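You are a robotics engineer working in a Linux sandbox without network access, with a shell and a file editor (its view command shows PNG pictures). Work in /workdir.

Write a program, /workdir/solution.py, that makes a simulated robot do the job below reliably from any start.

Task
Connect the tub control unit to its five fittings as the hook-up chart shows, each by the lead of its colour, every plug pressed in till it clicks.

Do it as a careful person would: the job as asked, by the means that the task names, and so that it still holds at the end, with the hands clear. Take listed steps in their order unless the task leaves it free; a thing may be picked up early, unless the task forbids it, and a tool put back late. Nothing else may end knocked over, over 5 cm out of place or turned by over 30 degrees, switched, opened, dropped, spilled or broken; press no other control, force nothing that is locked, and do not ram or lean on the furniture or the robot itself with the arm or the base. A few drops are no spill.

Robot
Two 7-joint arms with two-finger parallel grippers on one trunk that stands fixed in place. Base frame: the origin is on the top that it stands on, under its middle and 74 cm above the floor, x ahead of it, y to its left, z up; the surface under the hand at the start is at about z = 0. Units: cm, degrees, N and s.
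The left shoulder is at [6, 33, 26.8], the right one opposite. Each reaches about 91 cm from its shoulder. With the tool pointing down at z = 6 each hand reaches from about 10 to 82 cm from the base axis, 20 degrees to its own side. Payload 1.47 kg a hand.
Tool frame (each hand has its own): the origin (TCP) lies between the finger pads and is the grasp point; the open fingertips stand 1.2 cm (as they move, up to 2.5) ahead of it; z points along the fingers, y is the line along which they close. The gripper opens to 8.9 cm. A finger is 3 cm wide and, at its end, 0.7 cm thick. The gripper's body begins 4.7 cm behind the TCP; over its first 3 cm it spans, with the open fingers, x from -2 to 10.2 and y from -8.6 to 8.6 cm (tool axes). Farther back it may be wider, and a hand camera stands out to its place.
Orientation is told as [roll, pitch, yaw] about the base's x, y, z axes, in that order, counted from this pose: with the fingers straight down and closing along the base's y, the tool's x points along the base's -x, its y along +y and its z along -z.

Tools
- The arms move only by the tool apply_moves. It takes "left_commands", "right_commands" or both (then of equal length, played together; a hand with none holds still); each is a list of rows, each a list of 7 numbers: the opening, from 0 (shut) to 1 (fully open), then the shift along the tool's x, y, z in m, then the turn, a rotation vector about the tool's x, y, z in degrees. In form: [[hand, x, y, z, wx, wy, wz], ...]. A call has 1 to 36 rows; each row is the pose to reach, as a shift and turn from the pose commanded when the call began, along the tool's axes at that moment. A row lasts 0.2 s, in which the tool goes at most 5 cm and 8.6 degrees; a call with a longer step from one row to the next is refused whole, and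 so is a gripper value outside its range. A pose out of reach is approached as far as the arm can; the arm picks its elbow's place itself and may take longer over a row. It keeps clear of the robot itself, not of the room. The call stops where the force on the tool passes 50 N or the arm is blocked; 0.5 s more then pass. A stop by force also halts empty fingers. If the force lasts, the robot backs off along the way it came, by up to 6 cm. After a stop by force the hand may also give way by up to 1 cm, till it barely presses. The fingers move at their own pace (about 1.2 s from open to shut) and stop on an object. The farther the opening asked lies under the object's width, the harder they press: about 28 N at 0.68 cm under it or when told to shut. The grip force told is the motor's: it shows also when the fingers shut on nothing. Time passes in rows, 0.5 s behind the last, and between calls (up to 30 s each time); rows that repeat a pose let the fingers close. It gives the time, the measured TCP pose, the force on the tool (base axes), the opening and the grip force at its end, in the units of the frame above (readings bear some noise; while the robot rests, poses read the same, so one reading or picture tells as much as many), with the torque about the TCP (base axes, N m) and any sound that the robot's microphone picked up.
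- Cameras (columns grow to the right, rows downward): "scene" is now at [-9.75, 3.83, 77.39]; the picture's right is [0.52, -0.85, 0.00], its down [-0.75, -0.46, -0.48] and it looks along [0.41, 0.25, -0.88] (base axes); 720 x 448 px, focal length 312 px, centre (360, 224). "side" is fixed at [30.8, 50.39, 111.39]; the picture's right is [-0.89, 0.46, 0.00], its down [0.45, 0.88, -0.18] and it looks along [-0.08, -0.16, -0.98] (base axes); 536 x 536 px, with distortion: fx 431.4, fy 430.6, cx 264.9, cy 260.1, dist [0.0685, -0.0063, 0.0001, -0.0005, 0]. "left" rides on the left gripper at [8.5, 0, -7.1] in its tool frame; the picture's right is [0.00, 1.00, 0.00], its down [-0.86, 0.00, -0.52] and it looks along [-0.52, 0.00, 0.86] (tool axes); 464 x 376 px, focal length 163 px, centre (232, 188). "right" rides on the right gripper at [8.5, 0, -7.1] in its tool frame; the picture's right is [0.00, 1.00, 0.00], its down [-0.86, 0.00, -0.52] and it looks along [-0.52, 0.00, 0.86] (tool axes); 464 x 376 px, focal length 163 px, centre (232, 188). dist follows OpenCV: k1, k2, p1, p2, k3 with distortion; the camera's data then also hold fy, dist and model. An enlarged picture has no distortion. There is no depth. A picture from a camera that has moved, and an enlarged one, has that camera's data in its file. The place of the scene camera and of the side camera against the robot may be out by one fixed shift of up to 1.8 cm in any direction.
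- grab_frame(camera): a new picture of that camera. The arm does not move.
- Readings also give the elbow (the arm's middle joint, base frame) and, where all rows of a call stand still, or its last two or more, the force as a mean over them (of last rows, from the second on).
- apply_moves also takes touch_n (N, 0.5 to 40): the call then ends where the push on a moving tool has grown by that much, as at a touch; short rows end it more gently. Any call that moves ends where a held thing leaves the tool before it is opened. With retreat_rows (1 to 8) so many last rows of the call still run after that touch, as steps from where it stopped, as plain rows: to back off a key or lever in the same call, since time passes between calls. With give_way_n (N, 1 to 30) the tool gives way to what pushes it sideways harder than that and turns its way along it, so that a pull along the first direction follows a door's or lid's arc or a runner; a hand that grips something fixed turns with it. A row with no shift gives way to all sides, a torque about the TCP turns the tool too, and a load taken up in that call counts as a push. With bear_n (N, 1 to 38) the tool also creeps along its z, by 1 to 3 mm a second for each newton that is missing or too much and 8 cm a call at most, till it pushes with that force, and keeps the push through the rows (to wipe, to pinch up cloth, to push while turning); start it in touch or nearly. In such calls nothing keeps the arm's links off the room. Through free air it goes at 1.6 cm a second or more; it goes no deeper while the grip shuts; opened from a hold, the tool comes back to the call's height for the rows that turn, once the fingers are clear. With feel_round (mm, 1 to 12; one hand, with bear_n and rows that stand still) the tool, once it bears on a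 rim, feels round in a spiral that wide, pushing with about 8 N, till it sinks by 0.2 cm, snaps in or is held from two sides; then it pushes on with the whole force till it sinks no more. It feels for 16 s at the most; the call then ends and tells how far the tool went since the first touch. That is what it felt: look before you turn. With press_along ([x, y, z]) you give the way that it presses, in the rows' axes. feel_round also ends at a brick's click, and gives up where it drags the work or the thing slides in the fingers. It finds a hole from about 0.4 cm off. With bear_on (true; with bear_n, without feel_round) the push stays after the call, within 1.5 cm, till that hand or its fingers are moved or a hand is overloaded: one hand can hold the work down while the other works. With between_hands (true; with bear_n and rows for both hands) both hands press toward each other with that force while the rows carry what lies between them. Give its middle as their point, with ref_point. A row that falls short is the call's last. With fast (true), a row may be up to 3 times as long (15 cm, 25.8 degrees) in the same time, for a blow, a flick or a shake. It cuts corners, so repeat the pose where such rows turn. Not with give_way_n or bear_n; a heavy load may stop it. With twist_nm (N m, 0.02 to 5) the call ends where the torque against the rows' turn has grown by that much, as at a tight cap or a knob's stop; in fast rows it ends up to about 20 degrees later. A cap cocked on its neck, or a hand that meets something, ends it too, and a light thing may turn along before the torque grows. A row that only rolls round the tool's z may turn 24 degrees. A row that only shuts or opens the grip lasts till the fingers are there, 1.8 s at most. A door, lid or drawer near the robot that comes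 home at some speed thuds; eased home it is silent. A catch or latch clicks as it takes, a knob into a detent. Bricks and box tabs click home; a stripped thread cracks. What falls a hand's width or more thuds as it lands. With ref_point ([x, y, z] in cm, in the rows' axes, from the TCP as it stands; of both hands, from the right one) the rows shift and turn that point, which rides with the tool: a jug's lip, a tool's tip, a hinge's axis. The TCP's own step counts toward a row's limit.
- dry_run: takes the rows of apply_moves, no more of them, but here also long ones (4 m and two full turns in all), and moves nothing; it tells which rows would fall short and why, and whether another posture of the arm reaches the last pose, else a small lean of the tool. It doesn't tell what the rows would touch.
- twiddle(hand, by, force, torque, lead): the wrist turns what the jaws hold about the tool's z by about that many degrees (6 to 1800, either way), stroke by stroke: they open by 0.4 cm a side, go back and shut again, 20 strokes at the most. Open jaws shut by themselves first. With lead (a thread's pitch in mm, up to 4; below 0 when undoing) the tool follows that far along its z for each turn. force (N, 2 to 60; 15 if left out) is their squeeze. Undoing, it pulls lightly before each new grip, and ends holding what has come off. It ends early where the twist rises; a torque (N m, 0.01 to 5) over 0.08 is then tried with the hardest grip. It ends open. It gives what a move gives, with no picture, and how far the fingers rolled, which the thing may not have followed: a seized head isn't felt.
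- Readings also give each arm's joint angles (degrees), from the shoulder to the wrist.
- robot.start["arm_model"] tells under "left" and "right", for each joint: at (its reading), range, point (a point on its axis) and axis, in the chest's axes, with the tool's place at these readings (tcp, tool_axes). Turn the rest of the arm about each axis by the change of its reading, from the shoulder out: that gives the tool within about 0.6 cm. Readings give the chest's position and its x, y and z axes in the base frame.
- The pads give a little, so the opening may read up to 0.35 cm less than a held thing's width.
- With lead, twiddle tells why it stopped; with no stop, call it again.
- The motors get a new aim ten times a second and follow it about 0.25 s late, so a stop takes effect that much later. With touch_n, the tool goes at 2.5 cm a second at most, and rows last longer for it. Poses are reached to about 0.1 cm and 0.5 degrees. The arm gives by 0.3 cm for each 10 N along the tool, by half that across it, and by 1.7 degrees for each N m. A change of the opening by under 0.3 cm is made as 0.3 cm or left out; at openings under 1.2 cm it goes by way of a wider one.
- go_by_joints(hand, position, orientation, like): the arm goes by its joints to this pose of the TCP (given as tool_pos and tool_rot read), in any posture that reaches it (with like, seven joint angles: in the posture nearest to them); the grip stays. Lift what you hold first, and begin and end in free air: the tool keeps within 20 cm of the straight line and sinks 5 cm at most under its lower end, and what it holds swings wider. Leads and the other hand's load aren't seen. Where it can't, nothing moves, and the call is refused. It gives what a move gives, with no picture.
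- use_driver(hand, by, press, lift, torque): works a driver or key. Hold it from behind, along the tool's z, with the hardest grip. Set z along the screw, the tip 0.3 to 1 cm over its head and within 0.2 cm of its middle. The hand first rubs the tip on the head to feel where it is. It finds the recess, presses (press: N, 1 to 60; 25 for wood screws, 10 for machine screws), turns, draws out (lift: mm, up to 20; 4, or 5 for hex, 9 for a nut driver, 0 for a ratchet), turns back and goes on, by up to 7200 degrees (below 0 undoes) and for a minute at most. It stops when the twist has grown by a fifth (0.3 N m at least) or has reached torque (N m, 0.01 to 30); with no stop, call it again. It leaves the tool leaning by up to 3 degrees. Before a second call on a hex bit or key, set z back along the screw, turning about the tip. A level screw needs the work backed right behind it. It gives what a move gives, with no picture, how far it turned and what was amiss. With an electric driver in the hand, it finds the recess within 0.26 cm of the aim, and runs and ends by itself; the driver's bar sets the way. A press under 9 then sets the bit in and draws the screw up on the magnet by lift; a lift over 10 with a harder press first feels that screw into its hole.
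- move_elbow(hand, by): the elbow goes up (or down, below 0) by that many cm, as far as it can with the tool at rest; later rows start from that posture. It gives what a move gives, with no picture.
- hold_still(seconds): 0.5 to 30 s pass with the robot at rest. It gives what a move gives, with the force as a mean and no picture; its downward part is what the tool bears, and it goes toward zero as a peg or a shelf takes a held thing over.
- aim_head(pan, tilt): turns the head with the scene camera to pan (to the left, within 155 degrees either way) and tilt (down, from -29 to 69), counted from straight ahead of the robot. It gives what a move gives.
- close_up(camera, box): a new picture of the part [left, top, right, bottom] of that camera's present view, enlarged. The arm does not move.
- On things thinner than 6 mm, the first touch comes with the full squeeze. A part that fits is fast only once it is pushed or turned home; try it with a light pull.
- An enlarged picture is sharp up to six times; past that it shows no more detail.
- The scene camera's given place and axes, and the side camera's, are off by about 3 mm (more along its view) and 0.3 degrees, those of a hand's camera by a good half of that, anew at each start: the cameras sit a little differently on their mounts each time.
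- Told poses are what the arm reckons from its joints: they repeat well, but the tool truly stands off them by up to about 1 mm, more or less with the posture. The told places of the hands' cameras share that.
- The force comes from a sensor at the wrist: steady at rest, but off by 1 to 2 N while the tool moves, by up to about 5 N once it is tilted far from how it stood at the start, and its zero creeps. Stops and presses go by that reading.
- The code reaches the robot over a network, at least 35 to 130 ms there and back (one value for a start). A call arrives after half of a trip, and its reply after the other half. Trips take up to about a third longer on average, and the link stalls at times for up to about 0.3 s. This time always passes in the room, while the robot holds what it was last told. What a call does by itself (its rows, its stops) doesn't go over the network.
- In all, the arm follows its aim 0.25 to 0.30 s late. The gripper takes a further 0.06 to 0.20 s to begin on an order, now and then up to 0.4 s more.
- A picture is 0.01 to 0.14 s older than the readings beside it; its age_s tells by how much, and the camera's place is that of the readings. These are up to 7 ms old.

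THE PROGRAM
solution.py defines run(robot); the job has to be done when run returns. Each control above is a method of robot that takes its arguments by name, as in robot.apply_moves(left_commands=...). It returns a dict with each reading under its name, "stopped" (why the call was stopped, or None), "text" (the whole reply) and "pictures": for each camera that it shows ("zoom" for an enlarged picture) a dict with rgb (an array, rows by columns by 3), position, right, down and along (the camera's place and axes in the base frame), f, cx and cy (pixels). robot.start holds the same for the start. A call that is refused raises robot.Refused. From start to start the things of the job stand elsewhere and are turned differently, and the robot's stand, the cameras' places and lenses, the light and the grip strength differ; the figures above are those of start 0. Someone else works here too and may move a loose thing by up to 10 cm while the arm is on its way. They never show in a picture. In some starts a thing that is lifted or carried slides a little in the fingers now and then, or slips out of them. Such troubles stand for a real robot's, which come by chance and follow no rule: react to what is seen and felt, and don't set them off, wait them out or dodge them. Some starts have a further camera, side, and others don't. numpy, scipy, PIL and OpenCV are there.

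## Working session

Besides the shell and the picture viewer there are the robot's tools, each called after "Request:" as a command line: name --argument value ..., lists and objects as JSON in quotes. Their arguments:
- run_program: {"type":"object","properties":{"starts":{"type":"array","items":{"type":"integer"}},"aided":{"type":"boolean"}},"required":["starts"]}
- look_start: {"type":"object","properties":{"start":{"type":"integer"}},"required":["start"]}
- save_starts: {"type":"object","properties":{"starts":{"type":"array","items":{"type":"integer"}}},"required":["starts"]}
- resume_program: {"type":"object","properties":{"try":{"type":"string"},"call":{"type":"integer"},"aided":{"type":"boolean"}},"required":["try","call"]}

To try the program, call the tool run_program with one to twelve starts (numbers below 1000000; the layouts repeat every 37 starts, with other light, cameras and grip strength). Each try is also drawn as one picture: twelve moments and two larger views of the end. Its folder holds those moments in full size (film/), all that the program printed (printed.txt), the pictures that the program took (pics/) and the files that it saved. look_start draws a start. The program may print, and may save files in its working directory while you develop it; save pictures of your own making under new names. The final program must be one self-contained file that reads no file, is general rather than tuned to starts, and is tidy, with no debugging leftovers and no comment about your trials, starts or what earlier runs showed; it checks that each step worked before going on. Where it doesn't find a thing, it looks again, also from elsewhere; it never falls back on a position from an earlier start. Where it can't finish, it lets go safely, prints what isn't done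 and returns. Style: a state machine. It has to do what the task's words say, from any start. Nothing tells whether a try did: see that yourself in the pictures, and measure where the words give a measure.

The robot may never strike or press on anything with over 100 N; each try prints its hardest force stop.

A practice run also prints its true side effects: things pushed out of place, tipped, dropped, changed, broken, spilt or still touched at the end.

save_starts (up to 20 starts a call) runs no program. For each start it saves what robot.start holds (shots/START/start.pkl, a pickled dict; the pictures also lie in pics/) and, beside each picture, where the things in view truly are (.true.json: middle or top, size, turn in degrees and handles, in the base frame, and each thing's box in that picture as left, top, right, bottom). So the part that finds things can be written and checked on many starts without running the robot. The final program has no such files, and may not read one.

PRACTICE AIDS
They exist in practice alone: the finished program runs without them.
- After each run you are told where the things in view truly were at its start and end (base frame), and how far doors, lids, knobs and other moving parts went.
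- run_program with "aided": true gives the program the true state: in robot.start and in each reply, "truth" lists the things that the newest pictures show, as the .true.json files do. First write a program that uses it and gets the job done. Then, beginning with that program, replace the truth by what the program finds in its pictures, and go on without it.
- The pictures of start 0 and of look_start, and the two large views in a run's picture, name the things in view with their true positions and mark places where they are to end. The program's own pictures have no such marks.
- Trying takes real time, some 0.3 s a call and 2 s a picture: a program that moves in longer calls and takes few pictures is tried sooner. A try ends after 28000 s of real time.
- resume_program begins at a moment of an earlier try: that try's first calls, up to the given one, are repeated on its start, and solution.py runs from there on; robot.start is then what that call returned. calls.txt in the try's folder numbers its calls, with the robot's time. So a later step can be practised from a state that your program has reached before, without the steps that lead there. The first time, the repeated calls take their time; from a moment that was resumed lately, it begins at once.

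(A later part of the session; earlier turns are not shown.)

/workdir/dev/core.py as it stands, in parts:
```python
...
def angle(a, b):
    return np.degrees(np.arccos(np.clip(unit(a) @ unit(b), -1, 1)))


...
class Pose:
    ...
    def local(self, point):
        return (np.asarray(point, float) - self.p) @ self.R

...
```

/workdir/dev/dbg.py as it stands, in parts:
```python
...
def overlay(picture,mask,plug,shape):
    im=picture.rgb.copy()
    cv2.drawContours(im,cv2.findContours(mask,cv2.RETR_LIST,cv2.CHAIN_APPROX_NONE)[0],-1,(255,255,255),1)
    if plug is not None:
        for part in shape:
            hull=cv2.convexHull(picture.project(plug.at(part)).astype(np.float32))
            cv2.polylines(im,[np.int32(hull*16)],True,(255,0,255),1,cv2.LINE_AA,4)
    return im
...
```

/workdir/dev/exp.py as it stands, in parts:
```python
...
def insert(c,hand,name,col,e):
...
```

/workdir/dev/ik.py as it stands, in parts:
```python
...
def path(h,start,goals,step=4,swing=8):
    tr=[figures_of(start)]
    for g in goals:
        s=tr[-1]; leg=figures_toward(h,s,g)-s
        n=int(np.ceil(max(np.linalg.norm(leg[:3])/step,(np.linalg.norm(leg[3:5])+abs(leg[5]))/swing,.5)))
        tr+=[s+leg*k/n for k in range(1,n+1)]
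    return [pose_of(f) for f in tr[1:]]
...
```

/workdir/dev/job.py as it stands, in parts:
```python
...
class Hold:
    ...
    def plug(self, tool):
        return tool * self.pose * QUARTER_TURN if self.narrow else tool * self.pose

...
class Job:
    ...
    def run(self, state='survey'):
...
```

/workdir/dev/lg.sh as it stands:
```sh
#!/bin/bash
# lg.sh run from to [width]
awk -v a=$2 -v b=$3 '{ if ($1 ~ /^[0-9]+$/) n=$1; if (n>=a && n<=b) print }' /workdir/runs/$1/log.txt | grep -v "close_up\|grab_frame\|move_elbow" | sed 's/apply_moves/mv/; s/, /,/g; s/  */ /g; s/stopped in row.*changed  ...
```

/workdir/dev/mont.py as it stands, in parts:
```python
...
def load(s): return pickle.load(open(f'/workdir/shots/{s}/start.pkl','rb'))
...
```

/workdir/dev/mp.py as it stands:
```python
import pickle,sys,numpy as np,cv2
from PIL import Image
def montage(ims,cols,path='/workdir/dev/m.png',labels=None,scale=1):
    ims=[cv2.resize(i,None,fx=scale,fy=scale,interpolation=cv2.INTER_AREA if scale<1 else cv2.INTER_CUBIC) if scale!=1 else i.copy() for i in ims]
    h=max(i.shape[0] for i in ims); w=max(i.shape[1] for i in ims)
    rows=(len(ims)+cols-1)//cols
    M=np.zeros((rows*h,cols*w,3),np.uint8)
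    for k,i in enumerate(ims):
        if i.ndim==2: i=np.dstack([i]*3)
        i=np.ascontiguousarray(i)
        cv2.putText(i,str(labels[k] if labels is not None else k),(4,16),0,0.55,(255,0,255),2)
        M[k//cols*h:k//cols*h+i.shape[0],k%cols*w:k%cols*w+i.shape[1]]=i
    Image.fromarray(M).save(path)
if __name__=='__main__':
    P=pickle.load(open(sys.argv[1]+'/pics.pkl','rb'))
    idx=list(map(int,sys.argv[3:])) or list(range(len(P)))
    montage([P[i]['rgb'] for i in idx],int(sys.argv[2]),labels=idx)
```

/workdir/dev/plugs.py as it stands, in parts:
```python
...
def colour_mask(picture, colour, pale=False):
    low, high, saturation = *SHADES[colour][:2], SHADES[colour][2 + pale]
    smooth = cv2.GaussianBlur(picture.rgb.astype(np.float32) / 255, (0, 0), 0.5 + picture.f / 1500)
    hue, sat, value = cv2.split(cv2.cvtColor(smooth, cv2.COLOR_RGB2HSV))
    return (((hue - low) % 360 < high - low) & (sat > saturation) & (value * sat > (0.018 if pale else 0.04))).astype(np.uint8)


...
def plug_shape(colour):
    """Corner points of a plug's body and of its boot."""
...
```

Request:
run_program --starts '[0,1,4,7,10,12,13,17]' --aided true

```text
start 0: the program ran to its end; ended at 967 s after 564 calls; force stops 0; side effects: ctl yellow lead a is still touched; ctl yellow lead b is still touched; picture: runs/028_start0/film.png
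truly, at the start (base frame, cm): red lead middle [47.4, 72.2, 0.3]; red plug middle [41.7, 63.5, 0.7], turned 166.0 degrees; red plug middle [48.2, 61.8, 0.7], turned 166.0 degrees; blue lead middle [33.0, 69.2, 0.3]; blue plug middle [30.0, 59.0, 0.8], turned -178.0 degrees; blue plug middle [36.8, 59.3, 0.8], turned -178.0 degrees; yellow lead middle [15.7, 67.5, 0.3]; yellow plug middle [8.6, 59.8, 0.7], turned 156.0 degrees; yellow plug middle [14.8, 57.1, 0.7], turned 156.0 degrees; green lead middle [16.9, -4.7, 0.3]; green plug middle [10.9, 5.1, 0.8], turned 14.0 degrees; green plug middle [17.5, 6.8, 0.8], turned 14.0 degrees; orange lead middle [42.8, -7.1, 0.3]; orange plug middle [40.3, 4.0, 0.8], turned -4.0 degrees; orange plug middle [47.1, 3.5, 0.8], turned -4.0 degrees; hook-up chart middle [60.0, 30.8, 13.4], turned -97.0 degrees
truly, at the end (base frame, cm): red lead middle [19.2, 42.6, 14.6]; red plug middle [29.7, 46.6, 11.5], turned -135.0 degrees; red plug middle [19.9, 34.4, 6.9], turned -44.0 degrees; blue lead middle [24.8, 42.1, 15.2]; blue plug middle [20.0, 38.8, 6.7], turned 0.0 degrees; blue plug middle [29.8, 37.8, 11.2], turned -180.0 degrees; yellow lead middle [35.8, -7.1, 30.1]; yellow plug middle [30.9, -2.4, 42.2], turned 40.0 degrees; yellow plug middle [34.8, -8.4, 12.4], turned -154.0 degrees; green lead middle [20.9, 23.7, 10.3]; green plug middle [30.1, 21.0, 10.5], turned 73.0 degrees; green plug middle [20.3, 30.0, 5.9], turned 0.0 degrees; orange lead middle [21.3, 15.6, 9.7]; orange plug middle [20.3, 21.2, 5.9], turned -41.0 degrees; orange plug middle [30.1, 13.3, 10.5], turned 63.0 degrees
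Setback in "take": the plug does not sit right in the fingers
Setback in "take": the plug does not sit right in the fingers
Setback in "take": the plug does not sit right in the fingers
Setback in "take": the plug does not sit right in the fingers
Setback in "take": the plug does not sit right in the fingers
Setback in "take": the plug does not sit right in the fingers
Setback in "take": the plug does not sit right in the fingers
END n 564 t 967.2 seated [2, 'DRAIN', 1, 'KEYPAD', 3, 'LEVEL', 5, 'HEAT']

start 1: the program ran to its end; ended at 1161 s after 701 calls; force stops 0; side effects: ctl yellow lead a is still touched; ctl yellow lead b is still touched; picture: runs/028_start1/film.png
truly, at the start (base frame, cm): red lead middle [53.5, 56.7, 0.3]; red plug middle [52.9, 46.3, 0.7], turned -165.0 degrees; red plug middle [59.4, 48.1, 0.7], turned -165.0 degrees; blue lead middle [36.5, 68.8, 0.3]; blue plug middle [31.3, 59.6, 0.8], turned 169.0 degrees; blue plug middle [37.9, 58.3, 0.8], turned 169.0 degrees; yellow lead middle [21.9, 69.4, 0.3]; yellow plug middle [15.4, 61.2, 0.7], turned 161.0 degrees; yellow plug middle [21.8, 58.9, 0.7], turned 161.0 degrees; green lead middle [10.7, -11.1, 0.3]; green plug middle [10.8, 0.3, 0.8], turned -18.0 degrees; green plug middle [17.3, -1.8, 0.8], turned -18.0 degrees; orange lead middle [29.1, -7.7, 0.3]; orange plug middle [32.3, 3.3, 0.8], turned -34.0 degrees; orange plug middle [38.0, -0.5, 0.8], turned -34.0 degrees; hook-up chart middle [56.9, 17.0, 13.4], turned -101.0 degrees
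truly, at the end (base frame, cm): red lead middle [22.9, 43.3, 9.7]; red plug middle [19.9, 34.4, 6.9], turned -55.0 degrees; red plug middle [29.7, 46.7, 11.4], turned -175.0 degrees; blue lead middle [24.9, 42.5, 14.8]; blue plug middle [20.0, 38.8, 6.8], turned 0.0 degrees; blue plug middle [29.8, 37.8, 11.2], turned -180.0 degrees; yellow lead middle [33.7, -9.0, 28.5]; yellow plug middle [28.8, -4.3, 40.5], turned 40.0 degrees; yellow plug middle [32.8, -10.3, 10.8], turned -154.0 degrees; green lead middle [21.4, 24.1, 9.8]; green plug middle [20.3, 30.0, 5.9], turned -21.0 degrees; green plug middle [30.1, 21.0, 10.5], turned 66.0 degrees; orange lead middle [21.0, 15.5, 10.1]; orange plug middle [20.2, 21.2, 6.2], turned -42.0 degrees; orange plug middle [30.1, 13.3, 10.6], turned 64.0 degrees; hook-up chart middle [56.9, 17.0, 13.4], turned -101.0 degrees
Setback in "plug_port": the plug has slid in the fingers
Setback in "plug_port": the plug has slid in the right hand
Setback in "plug_port": the plug has slid in the right hand
Setback in "take": the hanging plug was not seen well enough
Setback in "plug_port": the plug has slid in the right hand
Setback in "take": the plug does not sit right in the fingers
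Setback in "take": the plug does not sit right in the fingers
Setback in "take": the plug does not sit right in the fingers
Setback in "take": the plug does not sit right in the fingers
Setback in "take": the plug does not sit right in the fingers
Setback in "take": the plug does not sit right in the fingers
Setback in "take": the plug does not sit right in the fingers
END n 701 t 1161.4 seated [2, 'DRAIN', 1, 'KEYPAD', 3, 'LEVEL', 5, 'HEAT']

start 4: the program ran to its end; ended at 799 s after 484 calls; force stops 0; side effects: ctl orange lead a is still touched; ctl orange lead b is still touched; picture: runs/028_start4/film.png
truly, at the start (base frame, cm): red lead middle [53.9, 68.5, 0.3]; red plug middle [49.0, 59.2, 0.7], turned 170.0 degrees; red plug middle [55.7, 58.1, 0.7], turned 170.0 degrees; blue lead middle [32.0, 66.5, 0.3]; blue plug middle [29.9, 56.1, 0.8], turned -173.0 degrees; blue plug middle [36.7, 56.9, 0.8], turned -173.0 degrees; yellow lead middle [8.9, 68.0, 0.3]; yellow plug middle [17.0, 61.4, 0.7], turned -148.0 degrees; green lead middle [16.5, -7.0, 0.3]; green plug middle [18.4, 4.3, 0.8], turned -27.0 degrees; green plug middle [24.4, 1.2, 0.8], turned -27.0 degrees; orange lead middle [33.9, -11.3, 0.3]; orange plug middle [31.5, -0.2, 0.8], turned -5.0 degrees; orange plug middle [38.2, -0.7, 0.8], turned -5.0 degrees; hook-up chart middle [55.2, 27.0, 13.4], turned -95.0 degrees
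truly, at the end (base frame, cm): red lead middle [22.5, 43.5, 9.6]; red plug middle [19.8, 34.4, 6.9], turned -46.0 degrees; red plug middle [29.6, 46.7, 11.5], turned -168.0 degrees; blue lead middle [21.3, 34.7, 10.7]; blue plug middle [29.7, 37.8, 11.2], turned -180.0 degrees; blue plug middle [20.0, 38.8, 6.7], turned 0.0 degrees; yellow lead middle [8.9, 68.0, 0.3]; yellow plug middle [17.0, 61.4, 0.7], turned -148.0 degrees; green lead middle [19.1, 22.5, 12.9]; green plug middle [30.1, 21.0, 10.5], turned 74.0 degrees; green plug middle [20.3, 30.0, 5.9], turned 1.0 degrees; orange lead middle [37.9, -5.8, 30.7]; orange plug middle [41.4, -0.7, 41.0], turned 18.0 degrees; orange plug middle [37.4, -7.0, 13.2], turned 57.0 degrees; hook-up chart middle [55.2, 27.0, 13.4], turned -95.0 degrees
Setback in "take": the plug does not sit right in the fingers
Setback in "plug_port": the plug has slid in the right hand
Setback in "take": the plug does not sit right in the fingers
Setback in "take": the plug does not sit right in the fingers
Setback in "take": the plug does not sit right in the fingers
Setback in "take": the plug does not sit right in the fingers
Setback in "take": the plug does not sit right in the fingers
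END n 484 t 798.6 seated [2, 'DRAIN', 1, 'KEYPAD', 3, 'LEVEL']

start 7: the program ran to its end; ended at 794 s after 471 calls; force stops 0; side effects: ctl orange lead a is still touched; ctl orange lead b is still touched; picture: runs/028_start7/film.png
truly, at the start (base frame, cm): red lead middle [47.7, 66.4, 0.3]; red plug middle [44.3, 56.5, 0.7], turned -180.0 degrees; red plug middle [51.1, 56.5, 0.7], turned -180.0 degrees; blue lead middle [35.4, 63.9, 0.3]; blue plug middle [30.2, 54.7, 0.8], turned 169.0 degrees; blue plug middle [36.9, 53.4, 0.8], turned 169.0 degrees; yellow lead middle [19.5, 68.6, 0.3]; yellow plug middle [19.0, 58.1, 0.7], turned -163.0 degrees; yellow plug middle [25.5, 60.1, 0.7], turned -163.0 degrees; green lead middle [19.9, -8.2, 0.3]; green plug middle [15.3, 2.3, 0.8], turned 6.0 degrees; green plug middle [22.1, 3.1, 0.8], turned 6.0 degrees; orange lead middle [31.9, -11.2, 0.3]; orange plug middle [33.7, 0.1, 0.8], turned -26.0 degrees; orange plug middle [39.8, -3.0, 0.8], turned -26.0 degrees; hook-up chart middle [57.2, 29.8, 13.4], turned -81.0 degrees
truly, at the end (base frame, cm): red lead middle [21.8, 43.0, 9.8]; red plug middle [19.8, 34.4, 6.9], turned -39.0 degrees; red plug middle [29.6, 46.7, 11.4], turned -169.0 degrees; blue lead middle [24.5, 42.4, 14.4]; blue plug middle [20.0, 38.8, 6.7], turned 0.0 degrees; blue plug middle [29.7, 37.9, 11.2], turned -180.0 degrees; yellow lead middle [19.5, 68.6, 0.3]; yellow plug middle [19.0, 58.1, 0.7], turned -163.0 degrees; yellow plug middle [25.5, 60.1, 0.7], turned -163.0 degrees; green lead middle [21.0, 23.7, 10.4]; green plug middle [20.3, 30.0, 6.0], turned -20.0 degrees; green plug middle [30.1, 21.0, 10.5], turned 71.0 degrees; orange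 lead middle [36.8, -5.0, 30.9]; orange plug middle [41.1, -1.0, 40.9], turned 37.0 degrees; orange plug middle [35.3, -7.0, 12.6], turned 65.0 degrees; hook-up chart middle [57.2, 29.8, 13.4], turned -81.0 degrees
Setback in "take": the plug does not sit right in the fingers
Setback in "take": the plug does not sit right in the fingers
Setback in "take": the plug does not sit right in the fingers
Setback in "take": the plug does not sit right in the fingers
Setback in "take": the plug does not sit right in the fingers
Setback in "take": the plug does not sit right in the fingers
Setback in "take": the plug does not sit right in the fingers
END n 471 t 793.5 seated [2, 'DRAIN', 1, 'KEYPAD', 3, 'LEVEL']

start 10: the program ran to its end; ended at 755 s after 452 calls; force stops 1, the hardest at 64 N; side effects: ctl orange lead a is still touched; picture: runs/028_start10/film.png
truly, at the start (base frame, cm): red lead middle [33.9, 76.1, 0.4]; red plug middle [33.4, 65.7, 0.8], turned -164.0 degrees; red plug middle [39.9, 67.5, 0.7], turned -164.0 degrees; blue lead middle [32.0, 65.8, 0.3]; blue plug middle [30.0, 55.4, 0.8], turned -172.0 degrees; blue plug middle [36.8, 56.4, 0.8], turned -172.0 degrees; yellow lead middle [5.7, 54.6, 0.3]; yellow plug middle [8.0, 44.4, 0.7], turned -149.0 degrees; yellow plug middle [13.8, 47.9, 0.7], turned -149.0 degrees; green lead middle [16.7, -11.7, 0.3]; green plug middle [14.4, -0.4, 0.8], turned -6.0 degrees; green plug middle [21.2, -1.1, 0.8], turned -6.0 degrees; orange lead middle [32.1, -9.0, 0.3]; orange plug middle [32.2, 2.4, 0.8], turned -18.0 degrees; orange plug middle [38.7, 0.3, 0.8], turned -18.0 degrees
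truly, at the end (base frame, cm): red lead middle [19.1, 42.6, 14.4]; red plug middle [29.7, 46.7, 11.4], turned -134.0 degrees; red plug middle [19.9, 34.4, 6.9], turned -43.0 degrees; blue lead middle [20.5, 34.4, 12.7]; blue plug middle [29.7, 37.8, 11.2], turned -180.0 degrees; blue plug middle [20.0, 38.8, 6.8], turned -1.0 degrees; yellow lead middle [5.7, 54.6, 0.3]; yellow plug middle [8.0, 44.4, 0.7], turned -149.0 degrees; yellow plug middle [13.8, 47.9, 0.7], turned -149.0 degrees; green lead middle [19.1, 22.5, 13.0]; green plug middle [30.1, 21.0, 10.5], turned 74.0 degrees; green plug middle [20.3, 30.0, 6.0], turned 1.0 degrees; orange lead middle [39.1, -5.4, 26.6]; orange plug middle [43.4, -3.9, 41.3], turned -143.0 degrees; orange plug middle [37.7, -7.2, 8.4], turned 45.0 degrees
Setback in "take": the plug does not sit right in the fingers
Setback in "take": the hanging plug was not seen well enough
Setback in "take": the hanging plug was not seen well enough
Setback in "take": the plug does not sit right in the fingers
Setback in "take": stopped in row 4 (left hand): the force on the tool passed its limit at 64 N (the readings are from after the stop) (hand on the other arm); the commanded pose is now the measured one
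Setback in "take": the hanging plug was not seen well enough
Setback in "take": the hanging plug was not seen well enough
END n 452 t 754.4 seated [2, 'DRAIN', 1, 'KEYPAD', 3, 'LEVEL']

start 12: the program ran to its end; ended at 836 s after 508 calls; force stops 0; side effects: ctl orange lead a is still touched; ctl orange lead b is still touched; ctl orange lead is still touched; picture: runs/028_start12/film.png
truly, at the start (base frame, cm): red lead middle [44.1, 68.5, 0.3]; red plug middle [39.0, 59.3, 0.7], turned 171.0 degrees; red plug middle [45.9, 58.2, 0.8], turned 170.0 degrees; blue lead middle [44.1, 58.5, 0.3]; blue plug middle [43.0, 48.0, 0.8], turned -167.0 degrees; blue plug middle [49.6, 49.5, 0.8], turned -167.0 degrees; yellow lead middle [11.4, 64.9, 0.3]; yellow plug middle [6.9, 55.4, 0.7], turned 174.0 degrees; yellow plug middle [13.7, 54.7, 0.7], turned 174.0 degrees; green lead middle [10.6, -6.3, 0.3]; green plug middle [10.0, 5.1, 0.8], turned -14.0 degrees; green plug middle [16.5, 3.5, 0.8], turned -14.0 degrees; orange lead middle [33.1, -10.5, 0.3]; orange plug middle [31.4, 0.8, 0.8], turned -9.0 degrees; orange plug middle [38.1, -0.3, 0.8], turned -9.0 degrees; hook-up chart middle [57.2, 18.5, 13.4], turned -78.0 degrees
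truly, at the end (base frame, cm): red lead middle [22.5, 43.7, 9.6]; red plug middle [19.9, 34.4, 6.9], turned -44.0 degrees; red plug middle [29.6, 46.7, 11.4], turned -169.0 degrees; blue lead middle [19.6, 35.8, 15.1]; blue plug middle [29.7, 37.8, 11.2], turned -180.0 degrees; blue plug middle [20.0, 38.8, 6.7], turned 0.0 degrees; yellow lead middle [11.4, 64.9, 0.3]; yellow plug middle [6.9, 55.4, 0.7], turned 174.0 degrees; yellow plug middle [13.7, 54.7, 0.7], turned 174.0 degrees; green lead middle [21.5, 23.9, 10.2]; green plug middle [20.3, 30.0, 6.0], turned -21.0 degrees; green plug middle [30.1, 21.0, 10.6], turned 59.0 degrees; orange lead middle [36.0, -3.9, 30.7]; orange plug middle [41.4, -0.8, 40.8], turned 18.0 degrees; orange plug middle [34.7, -5.6, 12.6], turned 78.0 degrees; hook-up chart middle [57.2, 18.5, 13.4], turned -78.0 degrees
Setback in "plug_port": the plug has slid in the right hand
Setback in "take": the plug does not sit right in the fingers
Setback in "take": the plug does not sit right in the fingers
Setback in "take": the plug does not sit right in the fingers
Setback in "take": the plug does not sit right in the fingers
Setback in "take": the plug does not sit right in the fingers
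Setback in "take": the plug does not sit right in the fingers
Setback in "take": the plug does not sit right in the fingers
END n 508 t 835.6 seated [2, 'DRAIN', 1, 'KEYPAD', 3, 'LEVEL']

start 13: the program ran to its end; ended at 790 s after 481 calls; force stops 0; side effects: ctl orange lead a is still touched; ctl orange lead b is still touched; picture: runs/028_start13/film.png
truly, at the start (base frame, cm): red lead middle [43.2, 73.0, 0.3]; red plug middle [41.7, 62.6, 0.7], turned -169.0 degrees; red plug middle [48.4, 63.9, 0.7], turned -169.0 degrees; blue lead middle [32.4, 70.8, 0.3]; blue plug middle [30.6, 60.3, 0.8], turned -171.0 degrees; blue plug middle [37.3, 61.4, 0.8], turned -171.0 degrees; yellow lead middle [27.9, 63.3, 0.3]; yellow plug middle [24.8, 56.6, 0.7], turned 145.0 degrees; yellow plug middle [30.4, 52.7, 0.7], turned 145.0 degrees; green lead middle [22.3, -6.6, 0.3]; green plug middle [13.8, 1.1, 0.8], turned 30.0 degrees; green plug middle [19.7, 4.5, 0.8], turned 30.0 degrees; orange lead middle [30.7, -8.4, 0.4]; orange plug middle [25.9, 1.9, 0.7], turned 11.0 degrees; orange plug middle [32.2, 2.8, 0.7], turned 8.0 degrees; hook-up chart middle [54.6, 30.8, 13.4], turned -84.0 degrees
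truly, at the end (base frame, cm): red lead middle [22.6, 43.2, 9.7]; red plug middle [19.8, 34.4, 6.9], turned -54.0 degrees; red plug middle [29.7, 46.7, 11.4], turned -158.0 degrees; blue lead middle [19.5, 35.7, 14.9]; blue plug middle [29.8, 37.8, 11.2], turned -180.0 degrees; blue plug middle [19.9, 38.8, 6.7], turned 0.0 degrees; yellow lead middle [27.9, 63.3, 0.3]; yellow plug middle [24.8, 56.6, 0.7], turned 145.0 degrees; green lead middle [19.0, 22.5, 13.2]; green plug middle [30.1, 21.0, 10.6], turned 74.0 degrees; green plug middle [20.3, 30.0, 6.0], turned 0.0 degrees; orange lead middle [35.9, -6.2, 31.3]; orange plug middle [36.4, -6.0, 13.5], turned 89.0 degrees; orange plug middle [38.1, 1.4, 40.8], turned 107.0 degrees; hook-up chart middle [54.6, 30.8, 13.4], turned -84.0 degrees
Setback in "take": the plug does not sit right in the fingers
Setback in "take": the plug does not sit right in the fingers
Setback in "take": the plug does not sit right in the fingers
Setback in "take": the plug does not sit right in the fingers
Setback in "take": the plug does not sit right in the fingers
Setback in "take": the hanging plug was not seen well enough
Setback in "take": the plug does not sit right in the fingers
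END n 481 t 790.1 seated [2, 'DRAIN', 1, 'KEYPAD', 3, 'LEVEL']

start 17: the program ran to its end; ended at 830 s after 483 calls; force stops 0; side effects: ctl orange lead b is still touched; ctl orange lead is still touched; picture: runs/028_start17/film.png
truly, at the start (base frame, cm): red lead middle [38.4, 69.8, 0.3]; red plug middle [33.2, 60.7, 0.7], turned 169.0 degrees; red plug middle [39.8, 59.4, 0.7], turned 169.0 degrees; blue lead middle [39.9, 55.3, 0.7]; blue plug middle [41.9, 44.7, 0.8], turned -145.0 degrees; blue plug middle [47.5, 48.6, 0.8], turned -145.0 degrees; yellow lead middle [8.4, 69.3, 0.3]; yellow plug middle [5.9, 59.1, 0.7], turned -175.0 degrees; yellow plug middle [12.7, 59.8, 0.7], turned -175.0 degrees; green lead middle [14.7, -5.3, 0.3]; green plug middle [10.7, 5.4, 0.8], turned 3.0 degrees; green plug middle [17.5, 5.8, 0.8], turned 3.0 degrees; orange lead middle [51.7, -1.6, 0.3]; orange plug middle [43.1, 5.8, 0.8], turned 32.0 degrees; orange plug middle [48.8, 9.5, 0.8], turned 32.0 degrees; hook-up chart middle [63.7, 35.8, 13.4], turned -88.0 degrees
truly, at the end (base frame, cm): red lead middle [22.5, 43.7, 9.6]; red plug middle [19.8, 34.4, 6.9], turned -47.0 degrees; red plug middle [29.6, 46.7, 11.5], turned -166.0 degrees; blue lead middle [19.3, 37.3, 15.9]; blue plug middle [29.7, 37.8, 11.2], turned 180.0 degrees; blue plug middle [20.0, 38.8, 6.7], turned 0.0 degrees; yellow lead middle [8.4, 69.3, 0.3]; yellow plug middle [5.9, 59.1, 0.7], turned -175.0 degrees; yellow plug middle [12.7, 59.8, 0.7], turned -175.0 degrees; green lead middle [20.8, 23.7, 10.4]; green plug middle [20.3, 30.0, 5.9], turned -24.0 degrees; green plug middle [30.1, 21.0, 10.5], turned 73.0 degrees; orange lead middle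 [40.6, -16.7, 33.7]; orange plug middle [39.3, -16.2, 16.3], turned 149.0 degrees; orange plug middle [45.3, -19.1, 44.0], turned 70.0 degrees
Setback in "plug_port": the plug did not click
Setback in "plug_port": the plug has slid in the fingers
Setback in "take": a pose was out of reach
Setback in "take": a pose was out of reach
Setback in "take": a pose was out of reach
Setback in "take": a pose was out of reach
Setback in "take": a pose was out of reach
END n 483 t 829.8 seated [2, 'DRAIN', 1, 'KEYPAD', 3, 'LEVEL']
```

```bash
cd /workdir; sort -k4 -n /tmp/mem.txt | tail -1; tail -1 runs/028_start1/log.txt | cut -c1-100; grep "# \[" runs/028_start1/log.txt | tail -1; for r in 0 4; do echo == $r; grep -E "# fit.*(orange|yellow)|SETBACK" runs/028_start$r/log.txt | sed 's/  */ /g; s/mid .* d \[/d [/' | cut -c1-130 | awk '/genexpr|listcomp/{k++; if(k%3!=1) next} {print}' | head -22; done
```

```text
bash: line 236: setsid: command not found
   # [701 t1161 r4425] recover yellow
   # [701 t1161 r4425] recover yellow
== 0
 # fit 74 pick orange q0.90 d [-0.07 0.14 0.26] [ -2. 3. -21.] TRUE-mine [-0.02 -0.07 0.06] yaw -4.0 tilt 90 (mine 87)
 # fit 76 see_hanging orange q0.94 d [-0.02 -0.04 -0.34] [ 3. 3. -28.] TRUE-mine [-0.05 0.08 0.08] yaw 45.0 tilt 4 (mine 4)
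 # fit 78 has_slid orange q0.89 d [-0.08 0.01 0.03] [-0. 5. 0.] TRUE-mine [-0.08 -0.04 0.03] yaw 44.0 tilt 4 (mine 9)
 # fit 79 has_slid orange q0.79 d [-0.32 0.01 0.77] [-0. 20. 0.] TRUE-mine [-0.17 -0.04 0.31] yaw 44.0 tilt 4 (mine 23)
 # fit 80 has_slid orange q0.89 d [-0.08 0.01 -0.97] [-0. 5. 0.] TRUE-mine [-0.07 -0.03 0.03] yaw 44.0 tilt 4 (mine 9)
 # fit 81 see_hanging orange q0.90 d [-0.04 -0.11 -0.28] [-13. 4. 65.] TRUE-mine [-0.06 -0.06 0.06] yaw 71.0 tilt 13 (mine 14)
 # fit 83 has_slid orange q0.87 d [ 0.57 -0. -0.11] [ -0. -26. -0.] TRUE-mine [-0.27 0. 0.3 ] yaw 71.0 tilt 13 (mine 21)
 # fit 84 has_slid orange q0.82 d [0.37 0.01 0.76] [-0. 0. -0.] TRUE-mine [-0.57 -0.01 0.18] yaw 71.0 tilt 13 (mine 15)
 # fit 85 has_slid orange q0.87 d [ 0.56 -0. -1.11] [ -0. -26. -0.] TRUE-mine [-0.26 0. 0.29] yaw 71.0 tilt 13 (mine 22)
 # fit 86 has_slid orange q0.81 d [ 0.37 0.01 -0.17] [ 0. 1. -0.] TRUE-mine [-0.55 -0. 0.16] yaw 55.0 tilt 3 (mine 1)
 # fit 87 has_slid orange q0.76 d [1.24 0.01 0.54] [ 0. -2. 0.] TRUE-mine [-1.37 0. 0.51] yaw 55.0 tilt 3 (mine 2)
 # fit 88 has_slid orange q0.82 d [ 0.17 0.01 -1.09] [0. 1. 0.] TRUE-mine [-0.36 -0. 0.09] yaw 55.0 tilt 3 (mine 1)
 # fit 89 has_slid orange q0.92 d [0.1 0.02 0.08] [ 0. -8. 0.] TRUE-mine [ 0.11 -0.02 0.05] yaw -40.0 tilt 11 (mine 7)
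 # fit 90 has_slid orange q0.63 d [ 0.82 -0.01 0.04] [-0. -2. 0.] TRUE-mine [-0.68 -0. 1.12] yaw -40.0 tilt 11 (mine 11)
 # fit 91 has_slid orange q0.92 d [ 0.08 0.02 -0.92] [ 0. -8. 0.] TRUE-mine [ 0.12 -0.02 0.04] yaw -40.0 tilt 11 (mine 7)
 # fit 92 has_slid orange q0.82 d [ 0.53 0.03 -0.26] [ 0. -3. 0.] TRUE-mine [-0.55 -0.03 0.23] yaw 60.0 tilt 11 (mine 11)
 # fit 93 has_slid orange q0.79 d [0.76 0.04 0.66] [ 0. -0. 0.] TRUE-mine [-0.84 -0.03 0.29] yaw 60.0 tilt 11 (mine 12)
 # fit 94 has_slid orange q0.87 d [ 0.34 0.02 -1.13] [ 0. -19. 0.] TRUE-mine [-0.09 -0.02 0.15] yaw 60.0 tilt 11 (mine 15)
 # fit 96 pick yellow q0.94 d [-0.03 -0.19 -0. ] [ 4. -4. 48.] TRUE-mine [ 0.08 -0.04 -0.11] yaw 156.0 tilt 90 (mine 92)
 # fit 98 see_hanging yellow q0.91 d [-0.06 0.1 -0.36] [-3. -3. 7.] TRUE-mine [ 0.06 -0.02 -0.01] yaw -154.0 tilt 5 (mine 4)
 # fit 100 has_slid yellow q0.53 d [-0.61 -0. 0.17] [-0. 2. 0.] TRUE-mine [ 0.56 0.02 -0.12] yaw -154.0 tilt 5 (mine 2)
 # fit 101 has_slid yellow q0.39 d [ 0.24 -0. 0.2 ] [ 0. -3. 0.] TRUE-mine [-0.26 0.02 0.85] yaw -154.0 tilt 5 (mine 6)
== 4
 # fit 74 pick orange q0.91 d [-0. 0. 0.42] [ -2. 3. -22.] TRUE-mine [-0.08 -0.09 -0. ] yaw -5.0 tilt 90 (mine 86)
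 # fit 76 see_hanging orange q0.93 d [-0. 0.04 -0.39] [ 3. 3. -37.] TRUE-mine [0.1 0.01 0.04] yaw 40.0 tilt 4 (mine 4)
 # fit 78 has_slid orange q0.88 d [-0. -0.03 0.03] [ 0. 3. -0.] TRUE-mine [-0.02 0.12 0.04] yaw 39.0 tilt 3 (mine 7)
 # fit 79 has_slid orange q0.80 d [-0.23 -0.04 0.83] [-0. 16. 0.] TRUE-mine [-0.07 0.13 0.26] yaw 39.0 tilt 3 (mine 19)
 # fit 80 has_slid orange q0.88 d [-0.01 -0.03 -0.97] [ 0. 3. -0.] TRUE-mine [-0.02 0.12 0.04] yaw 39.0 tilt 3 (mine 7)
 # fit 81 see_hanging orange q0.89 d [ 0.03 -0.08 -0.39] [-12. -10. -16.] TRUE-mine [-0.04 -0.01 0.16] yaw 74.0 tilt 15 (mine 16)
 # fit 83 has_slid orange q0.67 d [ 0.82 -0.01 -0.46] [ 0. -1. 0.] TRUE-mine [-1.38 0.01 0.5 ] yaw 77.0 tilt 15 (mine 15)
 # fit 84 has_slid orange q0.63 d [ 1.51 -0.01 0.33] [-0. -2. 0.] TRUE-mine [-2.03 0.01 0.75] yaw 77.0 tilt 15 (mine 14)
 # fit 85 has_slid orange q0.70 d [-0.18 -0.01 -1.16] [ 0. 39. -0.] TRUE-mine [-0.99 0.02 -0.31] yaw 77.0 tilt 15 (mine 53)
 # SETBACK the plug does not sit right in the fingers
 # fit 86 see_hanging orange q0.88 d [-0.01 -0.07 -0.25] [-11. -10. -15.] TRUE-mine [-0.03 -0.06 0.21] yaw 74.0 tilt 14 (mine 15)
 # fit 88 has_slid orange q0.72 d [ 0.4 -0. -0.23] [0. 1. 0.] TRUE-mine [-0.66 0.03 0.24] yaw 77.0 tilt 14 (mine 15)
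 # fit 89 has_slid orange q0.65 d [1.52 0.03 0.44] [ 1. -1. 0.] TRUE-mine [-1.74 0.01 0.62] yaw 77.0 tilt 14 (mine 14)
 # fit 90 has_slid orange q0.73 d [ 0.19 -0.01 -1.17] [ 0. 1. -0.] TRUE-mine [-0.45 0.04 0.18] yaw 77.0 tilt 14 (mine 16)
 # fit 91 has_slid orange q0.74 d [ 0.82 -0.03 -0.34] [0. 0. 0.] TRUE-mine [-1.09 0.09 0.38] yaw 63.0 tilt 1 (mine 0)
 # fit 92 has_slid orange q0.65 d [ 2.04 -0.01 0.26] [ 0. -2. 0.] TRUE-mine [-2.24 0.07 0.87] yaw 63.0 tilt 1 (mine 2)
 # fit 93 has_slid orange q0.79 d [ 0.72 -0.03 -1.29] [ 0. 29. -0.] TRUE-mine [-1.46 0.09 -0.3 ] yaw 63.0 tilt 1 (mine 29)
 # SETBACK the plug has slid in the right hand
 # fit 94 see_hanging orange q0.85 d [-0.09 0.19 -0.4 ] [16. 5. 37.] TRUE-mine [-0.1 0.11 0.17] yaw 58.0 tilt 17 (mine 17)
 # fit 96 has_slid orange q0.58 d [ 2.41 0.01 -0.16] [-0. 32. 0.] TRUE-mine [-2.62 0.03 -1.12] yaw 58.0 tilt 17 (mine 21)
 # fit 97 has_slid orange q0.41 d [ 4.61 -0.07 -0.29] [-0. 49. 0.] TRUE-mine [-4.73 0.12 -2.82] yaw 58.0 tilt 17 (mine 37)
 # fit 98 has_slid orange q0.26 d [ 7.26 -0.04 -1.3 ] [-0. 58. 0.] TRUE-mine [-4.91 0.08 -6.31] yaw 58.0 tilt 17 (mine 46)
```

```bash
cd /workdir; python3 - <<'EOF'
import sys,pickle
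sys.path.insert(0,'dev')
from plugs import *
from dbg import *
from mp import montage
ims=[];lab=[]
for r,idx in (('0',[78,83,86,100]),('4',[83,91,96]),('7',[83]),('10',[83]),('13',[83])):
    D=pickle.load(open('runs/028_start%s/D.pkl'%r,'rb'))['pics']
    for i in idx:
        d=D[i]; ims.append(overlay(d[1],colour_mask(d[1],d[4],0),d[3],plug_shape(d[4]))); lab.append('%s/%d %s'%(r,i,d[0]))
    if r=='0': ims+=[D[83][1].rgb,D[100][1].rgb]; lab+=['raw83','raw100']
montage(ims,4,labels=lab,scale=0.8)
EOF
```

```text
(no output)
```

View /workdir/dev/m.png

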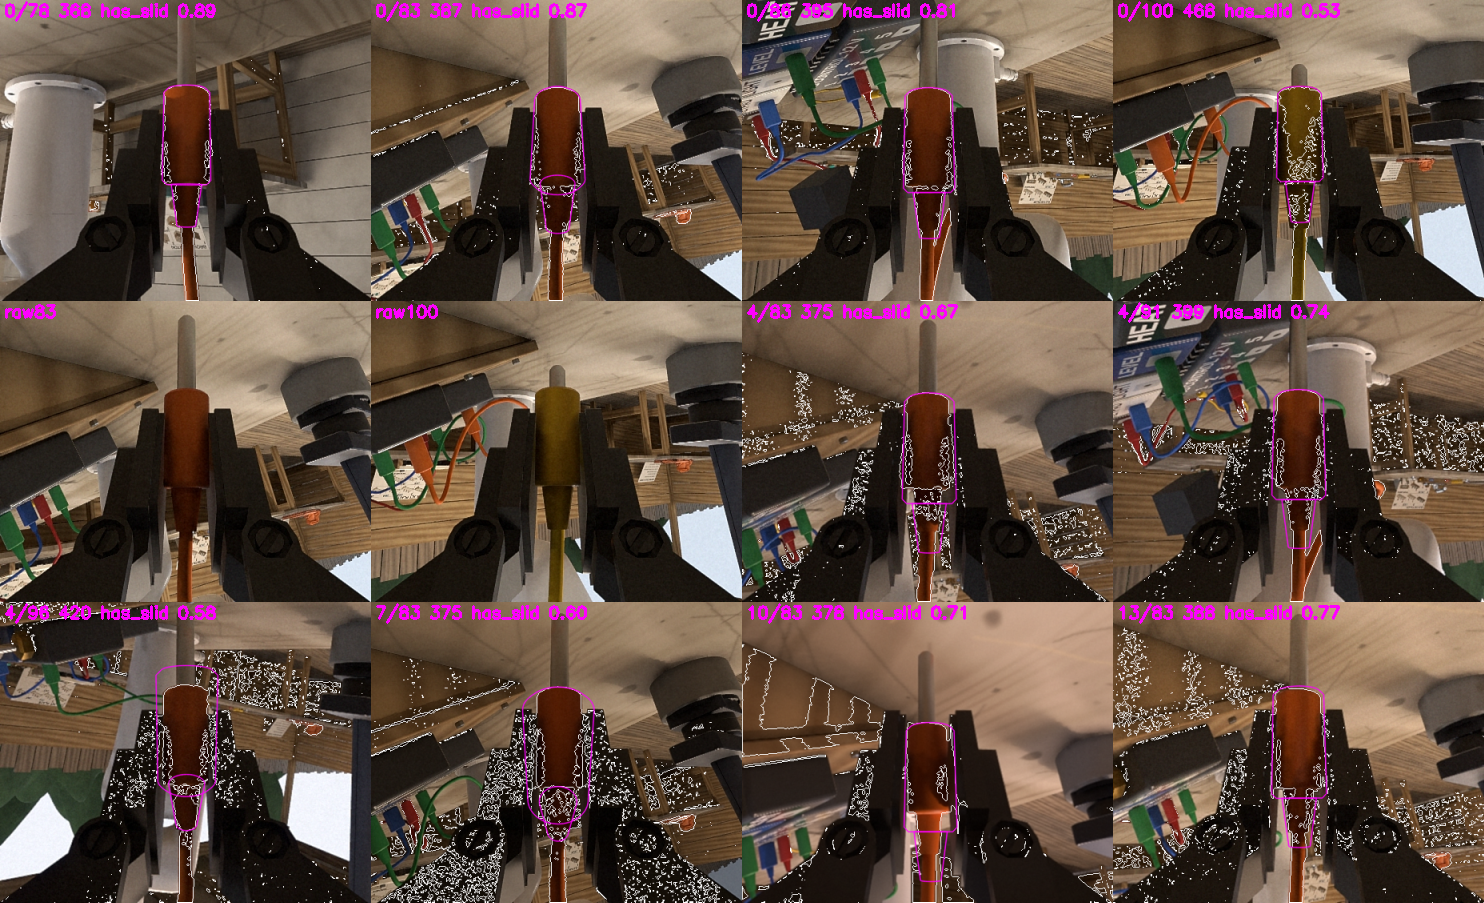

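```bash
cd /workdir; cat > dev/mkset.py <<'EOF'
"""Collects the fits of some runs with their truths."""
import sys,pickle,re,glob
sys.path.insert(0,'/workdir/dev')
from job import *
def collect(run):
    D=pickle.load(open(run+'/D.pkl','rb'))['pics']; out=[]; seen=set()
    for l in open(run+'/log.txt'):
        m=re.match(r'\s+# fit (\d+) (\S+) (\w+) q(\S+) .*?(?:TRUE-mine \[(.*?)\] yaw (\S+) tilt (\S+).*)?$',l)
        if not m: continue
        i=int(m[1]); d=D[i]; who=m[2]; col=m[3]
        if id(d[1]) in seen: continue
        seen.add(id(d[1]))
        pics=[d[1]]+([D[i+1][1]] if who in('pick','see_hanging','locate') else [])
        true=d[3].at(np.array([0,0,(PIN[col]-4.2)/2])+np.array(m[5].split(),float)) if m[5] else None
        out.append(dict(run=run.split('/')[-1],i=i,call=int(d[0].split()[0]),who=who,colour=col,pics=pics,guess=d[5],fit=d[3],q=float(m[4]),true=true,yaw=m[6],tilt=m[7]))
    return out
def off(e,plug): return plug.local(e['true'])-[0,0,(PIN[e['colour']]-4.2)/2]
if __name__=='__main__':
    S=[e for r in sorted(glob.glob('/workdir/runs/%s_start*'%sys.argv[1])) for e in collect(r)]
    pickle.dump(S,open('/workdir/dev/set%s.pkl'%sys.argv[1],'wb')); print(len(S))
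EOF
python3 dev/mkset.py 028; python3 - <<'EOF'
import sys; sys.path.insert(0,'/workdir/dev')
from mkset import *
np.set_printoptions(precision=2,suppress=True)
S=pickle.load(open('/workdir/dev/set028.pkl','rb'))
for who in ('pick','see_hanging'):
  for c in PIN:
    E=[e for e in S if e['who']==who and e['colour']==c and e['true'] is not None]
    if E: print(who,c,len(E),'q',np.percentile([e['q'] for e in E],[0,10,50]),'err',np.percentile([np.linalg.norm(off(e,e['fit'])) for e in E],[50,90,100]))
print('true minus expected, in hand')
for c in PIN:
    E=[e for e in S if e['who']=='has_slid' and e['colour']==c and e['true'] is not None]
    O=np.array([off(e,e['guess']) for e in E]); print(c,len(E),np.median(O,0),np.percentile(np.abs(O),80,axis=0))
    for e,o in zip(E,O):
        if np.abs(o).max()>0.35: print('    ',e['run'],e['call'],o,'tilt',e['tilt'],round(angle(e['guess'].z,-UP)))
EOF
```

```text
348
pick blue 8 q [0.94 0.94 0.95] err [0.16 0.29 0.33]
pick red 8 q [0.93 0.94 0.94] err [0.17 0.23 0.28]
pick yellow 2 q [0.93 0.93 0.94] err [0.2  0.24 0.25]
pick green 8 q [0.89 0.9  0.92] err [0.13 0.18 0.18]
pick orange 8 q [0.83 0.87 0.91] err [0.12 0.28 0.32]
see_hanging blue 16 q [0.86 0.93 0.94] err [0.08 0.14 0.22]
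see_hanging red 17 q [0.87 0.9  0.91] err [0.07 0.17 0.23]
see_hanging yellow 14 q [0.91 0.91 0.92] err [0.07 0.1  0.12]
see_hanging green 21 q [0.28 0.91 0.92] err [0.09 0.19 9.29]
see_hanging orange 50 q [0.05 0.81 0.88] err [0.09 0.22 6.45]
true minus expected, in hand
blue 40 [-0.   -0.01  0.03] [0.06 0.06 0.1 ]
     028_start0 195 [-0.   -0.06  0.46] tilt 3 4
red 43 [ 0.02 -0.01  0.01] [0.08 0.04 0.07]
yellow 14 [0.02 0.02 0.02] [0.06 0.05 0.05]
green 48 [ 0.02 -0.02  0.03] [0.09 0.05 0.1 ]
orange 51 [-0.08  0.01  0.02] [0.27 0.04 0.22]
     028_start10 378 [-1.66 -0.04 -0.78] tilt 17 20
     028_start10 421 [-1.34 -0.02 -0.32] tilt 18 18
     028_start12 406 [-1.19 -0.01 -0.43] tilt 18 17
     028_start12 423 [-1.07 -0.02 -0.42] tilt 18 17
     028_start12 440 [-1.17  0.01 -0.48] tilt 18 17
     028_start12 457 [-1.04 -0.01 -0.49] tilt 18 17
     028_start12 474 [-1.03  0.04 -0.37] tilt 18 17
     028_start12 491 [-1.2   0.05 -0.47] tilt 18 17
     028_start12 508 [-1.04 -0.01 -0.42] tilt 18 17
     028_start4 375 [-0.58 -0.    0.03] tilt 15 16
```

```bash
cd /workdir; grep -E "# \[|see_hanging" runs/028_start12/log.txt | sed 's/  */ /g; s/ d \[.*yaw/ yaw/' | sed -n 14,60p | cut -c1-120; ls runs/028_start12/pics | grep "right.png\|left.png" | tr '\n' ' '
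```

```text
 # fit 28 see_hanging blue q0.94 mid [36.4 -7.37 12.6 ] ax [ 0.02 0.07 -1. ] wide -126 yaw -127.0 tilt 4 (mine 4)
 # [148 t263 r951] let_hang blue
 # [153 t283 r1045] take blue
 # fit 33 see_hanging blue q0.96 mid [ 39.46 -13.93 16.62] ax [ 0.08 -0.19 -0.98] wide -132 yaw 47.0 tilt 12 (mine 12)
 # fit 35 see_hanging blue q0.95 mid [ 39.45 -13.93 16.62] ax [ 0.07 -0.19 -0.98] wide -134 yaw 47.0 tilt 12 (mine 12)
 # fit 37 see_hanging blue q0.96 mid [ 39.46 -13.93 16.62] ax [ 0.08 -0.19 -0.98] wide -132 yaw 47.0 tilt 12 (mine 12)
 # [178 t314 r1179] plug_port blue
 # [203 t364 r1422] plug_fitting blue
 # [231 t410 r1568] pick green
 # [245 t434 r1644] take green
 # fit 54 see_hanging green q0.95 mid [ 38.98 -13.76 14.59] ax [ 0.07 0.03 -1. ] wide -107 yaw 46.0 tilt 4 (mine 4)
 # [261 t459 r1740] let_hang green
 # [266 t479 r1822] take green
 # fit 59 see_hanging green q0.92 mid [35.6 -6.96 12.84] ax [-0.08 -0.22 -0.97] wide -33 yaw 70.0 tilt 14 (mine 13)
 # [280 t495 r1880] plug_port green
 # [288 t507 r1941] recover green
 # [288 t507 r1941] let_hang green
 # [295 t532 r2049] take green
 # fit 67 see_hanging green q0.91 mid [36.44 -7.48 13.58] ax [-0.16 0.26 -0.95] wide -68 yaw 55.0 tilt 18 (mine 18)
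 # [309 t548 r2104] plug_port green
 # [335 t597 r2328] plug_fitting green
 # [357 t633 r2439] pick orange
 # [371 t657 r2503] take orange
 # fit 84 see_hanging orange q0.94 mid [ 38.3 -13.16 14.8 ] ax [ 0.07 0.03 -1. ] wide -120 yaw 39.0 tilt 3 (mine 4)
 # [387 t681 r2592] let_hang orange
 # [392 t701 r2663] take orange
 # fit 89 see_hanging orange q0.92 mid [35.65 -6.19 13.37] ax [ 0.18 -0.24 -0.96] wide -40 yaw 72.0 tilt 18 (mine 17)
 # [406 t717 r2716] recover orange
 # [409 t722 r2742] take orange
 # fit 94 see_hanging orange q0.92 mid [35.35 -6.26 13.39] ax [ 0.16 -0.24 -0.96] wide -50 yaw 72.0 tilt 17 (mine 17)
 # [423 t737 r2801] recover orange
 # [426 t742 r2824] take orange
 # fit 99 see_hanging orange q0.92 mid [35.35 -6.3 13.38] ax [ 0.16 -0.24 -0.96] wide -26 yaw 72.0 tilt 17 (mine 17)
 # [440 t756 r2882] recover orange
 # [443 t762 r2902] take orange
 # fit 104 see_hanging orange q0.92 mid [35.36 -6.24 13.35] ax [ 0.16 -0.24 -0.96] wide -60 yaw 72.0 tilt 17 (mine 17)
 # [457 t776 r2957] recover orange
 # [460 t781 r2981] take orange
 # fit 109 see_hanging orange q0.92 mid [35.38 -6.29 13.39] ax [ 0.16 -0.24 -0.96] wide -40 yaw 72.0 tilt 17 (mine 17)
 # [474 t796 r3040] recover orange
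 # [477 t801 r3063] take orange
 # fit 114 see_hanging orange q0.92 mid [35.37 -6.24 13.34] ax [ 0.16 -0.24 -0.96] wide -40 yaw 72.0 tilt 17 (mine 17)
 # [491 t816 r3117] recover orange
 # [494 t821 r3137] take orange
 # fit 119 see_hanging orange q0.92 mid [35.36 -6.24 13.34] ax [ 0.16 -0.24 -0.96] wide -50 yaw 72.0 tilt 17 (mine 17)
 # [508 t836 r3193] recover orange
000_left.png 000_right.png 002_right.png 025_left.png 029_left.png 048_right.png 054_right.png 073_left.png 078_left.png 146_left.png 163_right.png 169_right.png 186_left.png 191_left.png 197_left.png 202_left.png 272_left.png 273_right.png 287_left.png 292_left.png 307_right.png 312_right.png 338_right.png 343_right.png 406_left.png 407_right.png 420_left.png 426_left.png 440_right.png 445_right.png 458_right.png 463_right.png 475_right.png 480_right.png 493_right.png 498_right.png 510_right.png 515_right.png 528_right.png 533_right.png 545_right.png 550_right.png 
```

```bash
cd /workdir; python3 - <<'EOF'
import sys,pickle
sys.path.insert(0,'dev')
from plugs import *
from mp import montage
from PIL import Image
r='runs/028_start12/'
ims=[np.array(Image.open(r+'pics/'+n+'.png').convert('RGB')) for n in ['440_right','445_right','307_right','312_right']]
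D=pickle.load(open(r+'D.pkl','rb'))['pics']
ims+=[D[i][1].rgb for i in (89,90,91,59,61)]
montage(ims,3,labels=['440','445','307','312',89,90,91,59,61])
EOF
dev/lg.sh 028_start12 387 409 170 | grep -v "# fit"
```

```text
 # [387 t681 r2592] let_hang orange
388 mv t686.4 | l n21 p[39.97,-2.27,42.82] F[0.0,-0.6,0.1] w1.48 q[52,7,4,76,-18,99,98] | r n21 p[32.89,-18.77,24.5] F[0.1,0.4,-0.4] w1.48 q[35,-34,5,146,-16,70,100] 
389 mv t688.0 | r n2 p[32.9,-18.76,24.49] F[0.0,0.3,-0.4] w4.96 q[35,-34,5,146,-16,70,100] 
390 mv t689.7 | r n5 p[31.52,-26.67,29.57] F[-0.0,-0.4,-0.0] w4.96 q[32,-47,-2,146,-20,81,90] 
392 hold_still t701.1 
 # [392 t701 r2663] take orange
393 mv t704.9 | r n16 p[45.37,-10.2,27.53] F[-0.9,1.4,0.2] w8.84 q[31,23,-18,82,27,110,31] 
398 mv t709.5 | r n16 p[34.15,-13.3,21.92] F[-0.7,1.0,-0.4] w8.84 q[34,-25,-21,148,36,62,69] 
403 mv t713.2 | r n11 p[38.42,-8.93,16.49] F[-0.4,1.1,-0.7] w4.96 q[40,-1,-14,129,23,64,59] 
404 mv t715.0 | r n6 p[35.7,-6.02,15.36] F[-0.5,1.1,-0.1] w4.96 q[42,-2,-11,132,25,60,62] 
405 mv t716.8 | r n2 p[35.7,-6.03,15.36] F[-0.5,1.0,-0.0] w1.48 q[42,-2,-11,132,25,60,62] 
 # SETBACK the plug does not sit right in the fingers
 # [406 t717 r2716] recover orange
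407 mv t718.9 | r n2 p[35.7,-6.03,15.35] F[-0.4,1.0,0.0] w3.44 q[42,-2,-11,132,25,60,62] 
408 mv t720.9 | r n9 p[37.13,-7.27,30.32] F[-0.3,0.7,-0.2] w3.44 q[39,-9,-11,115,20,83,70] right: row 7 (row 7: the arm would meet the other arm; short by 1.7 cm and 0.0 
409 hold_still t721.9 
 # [409 t722 r2742] take orange
```

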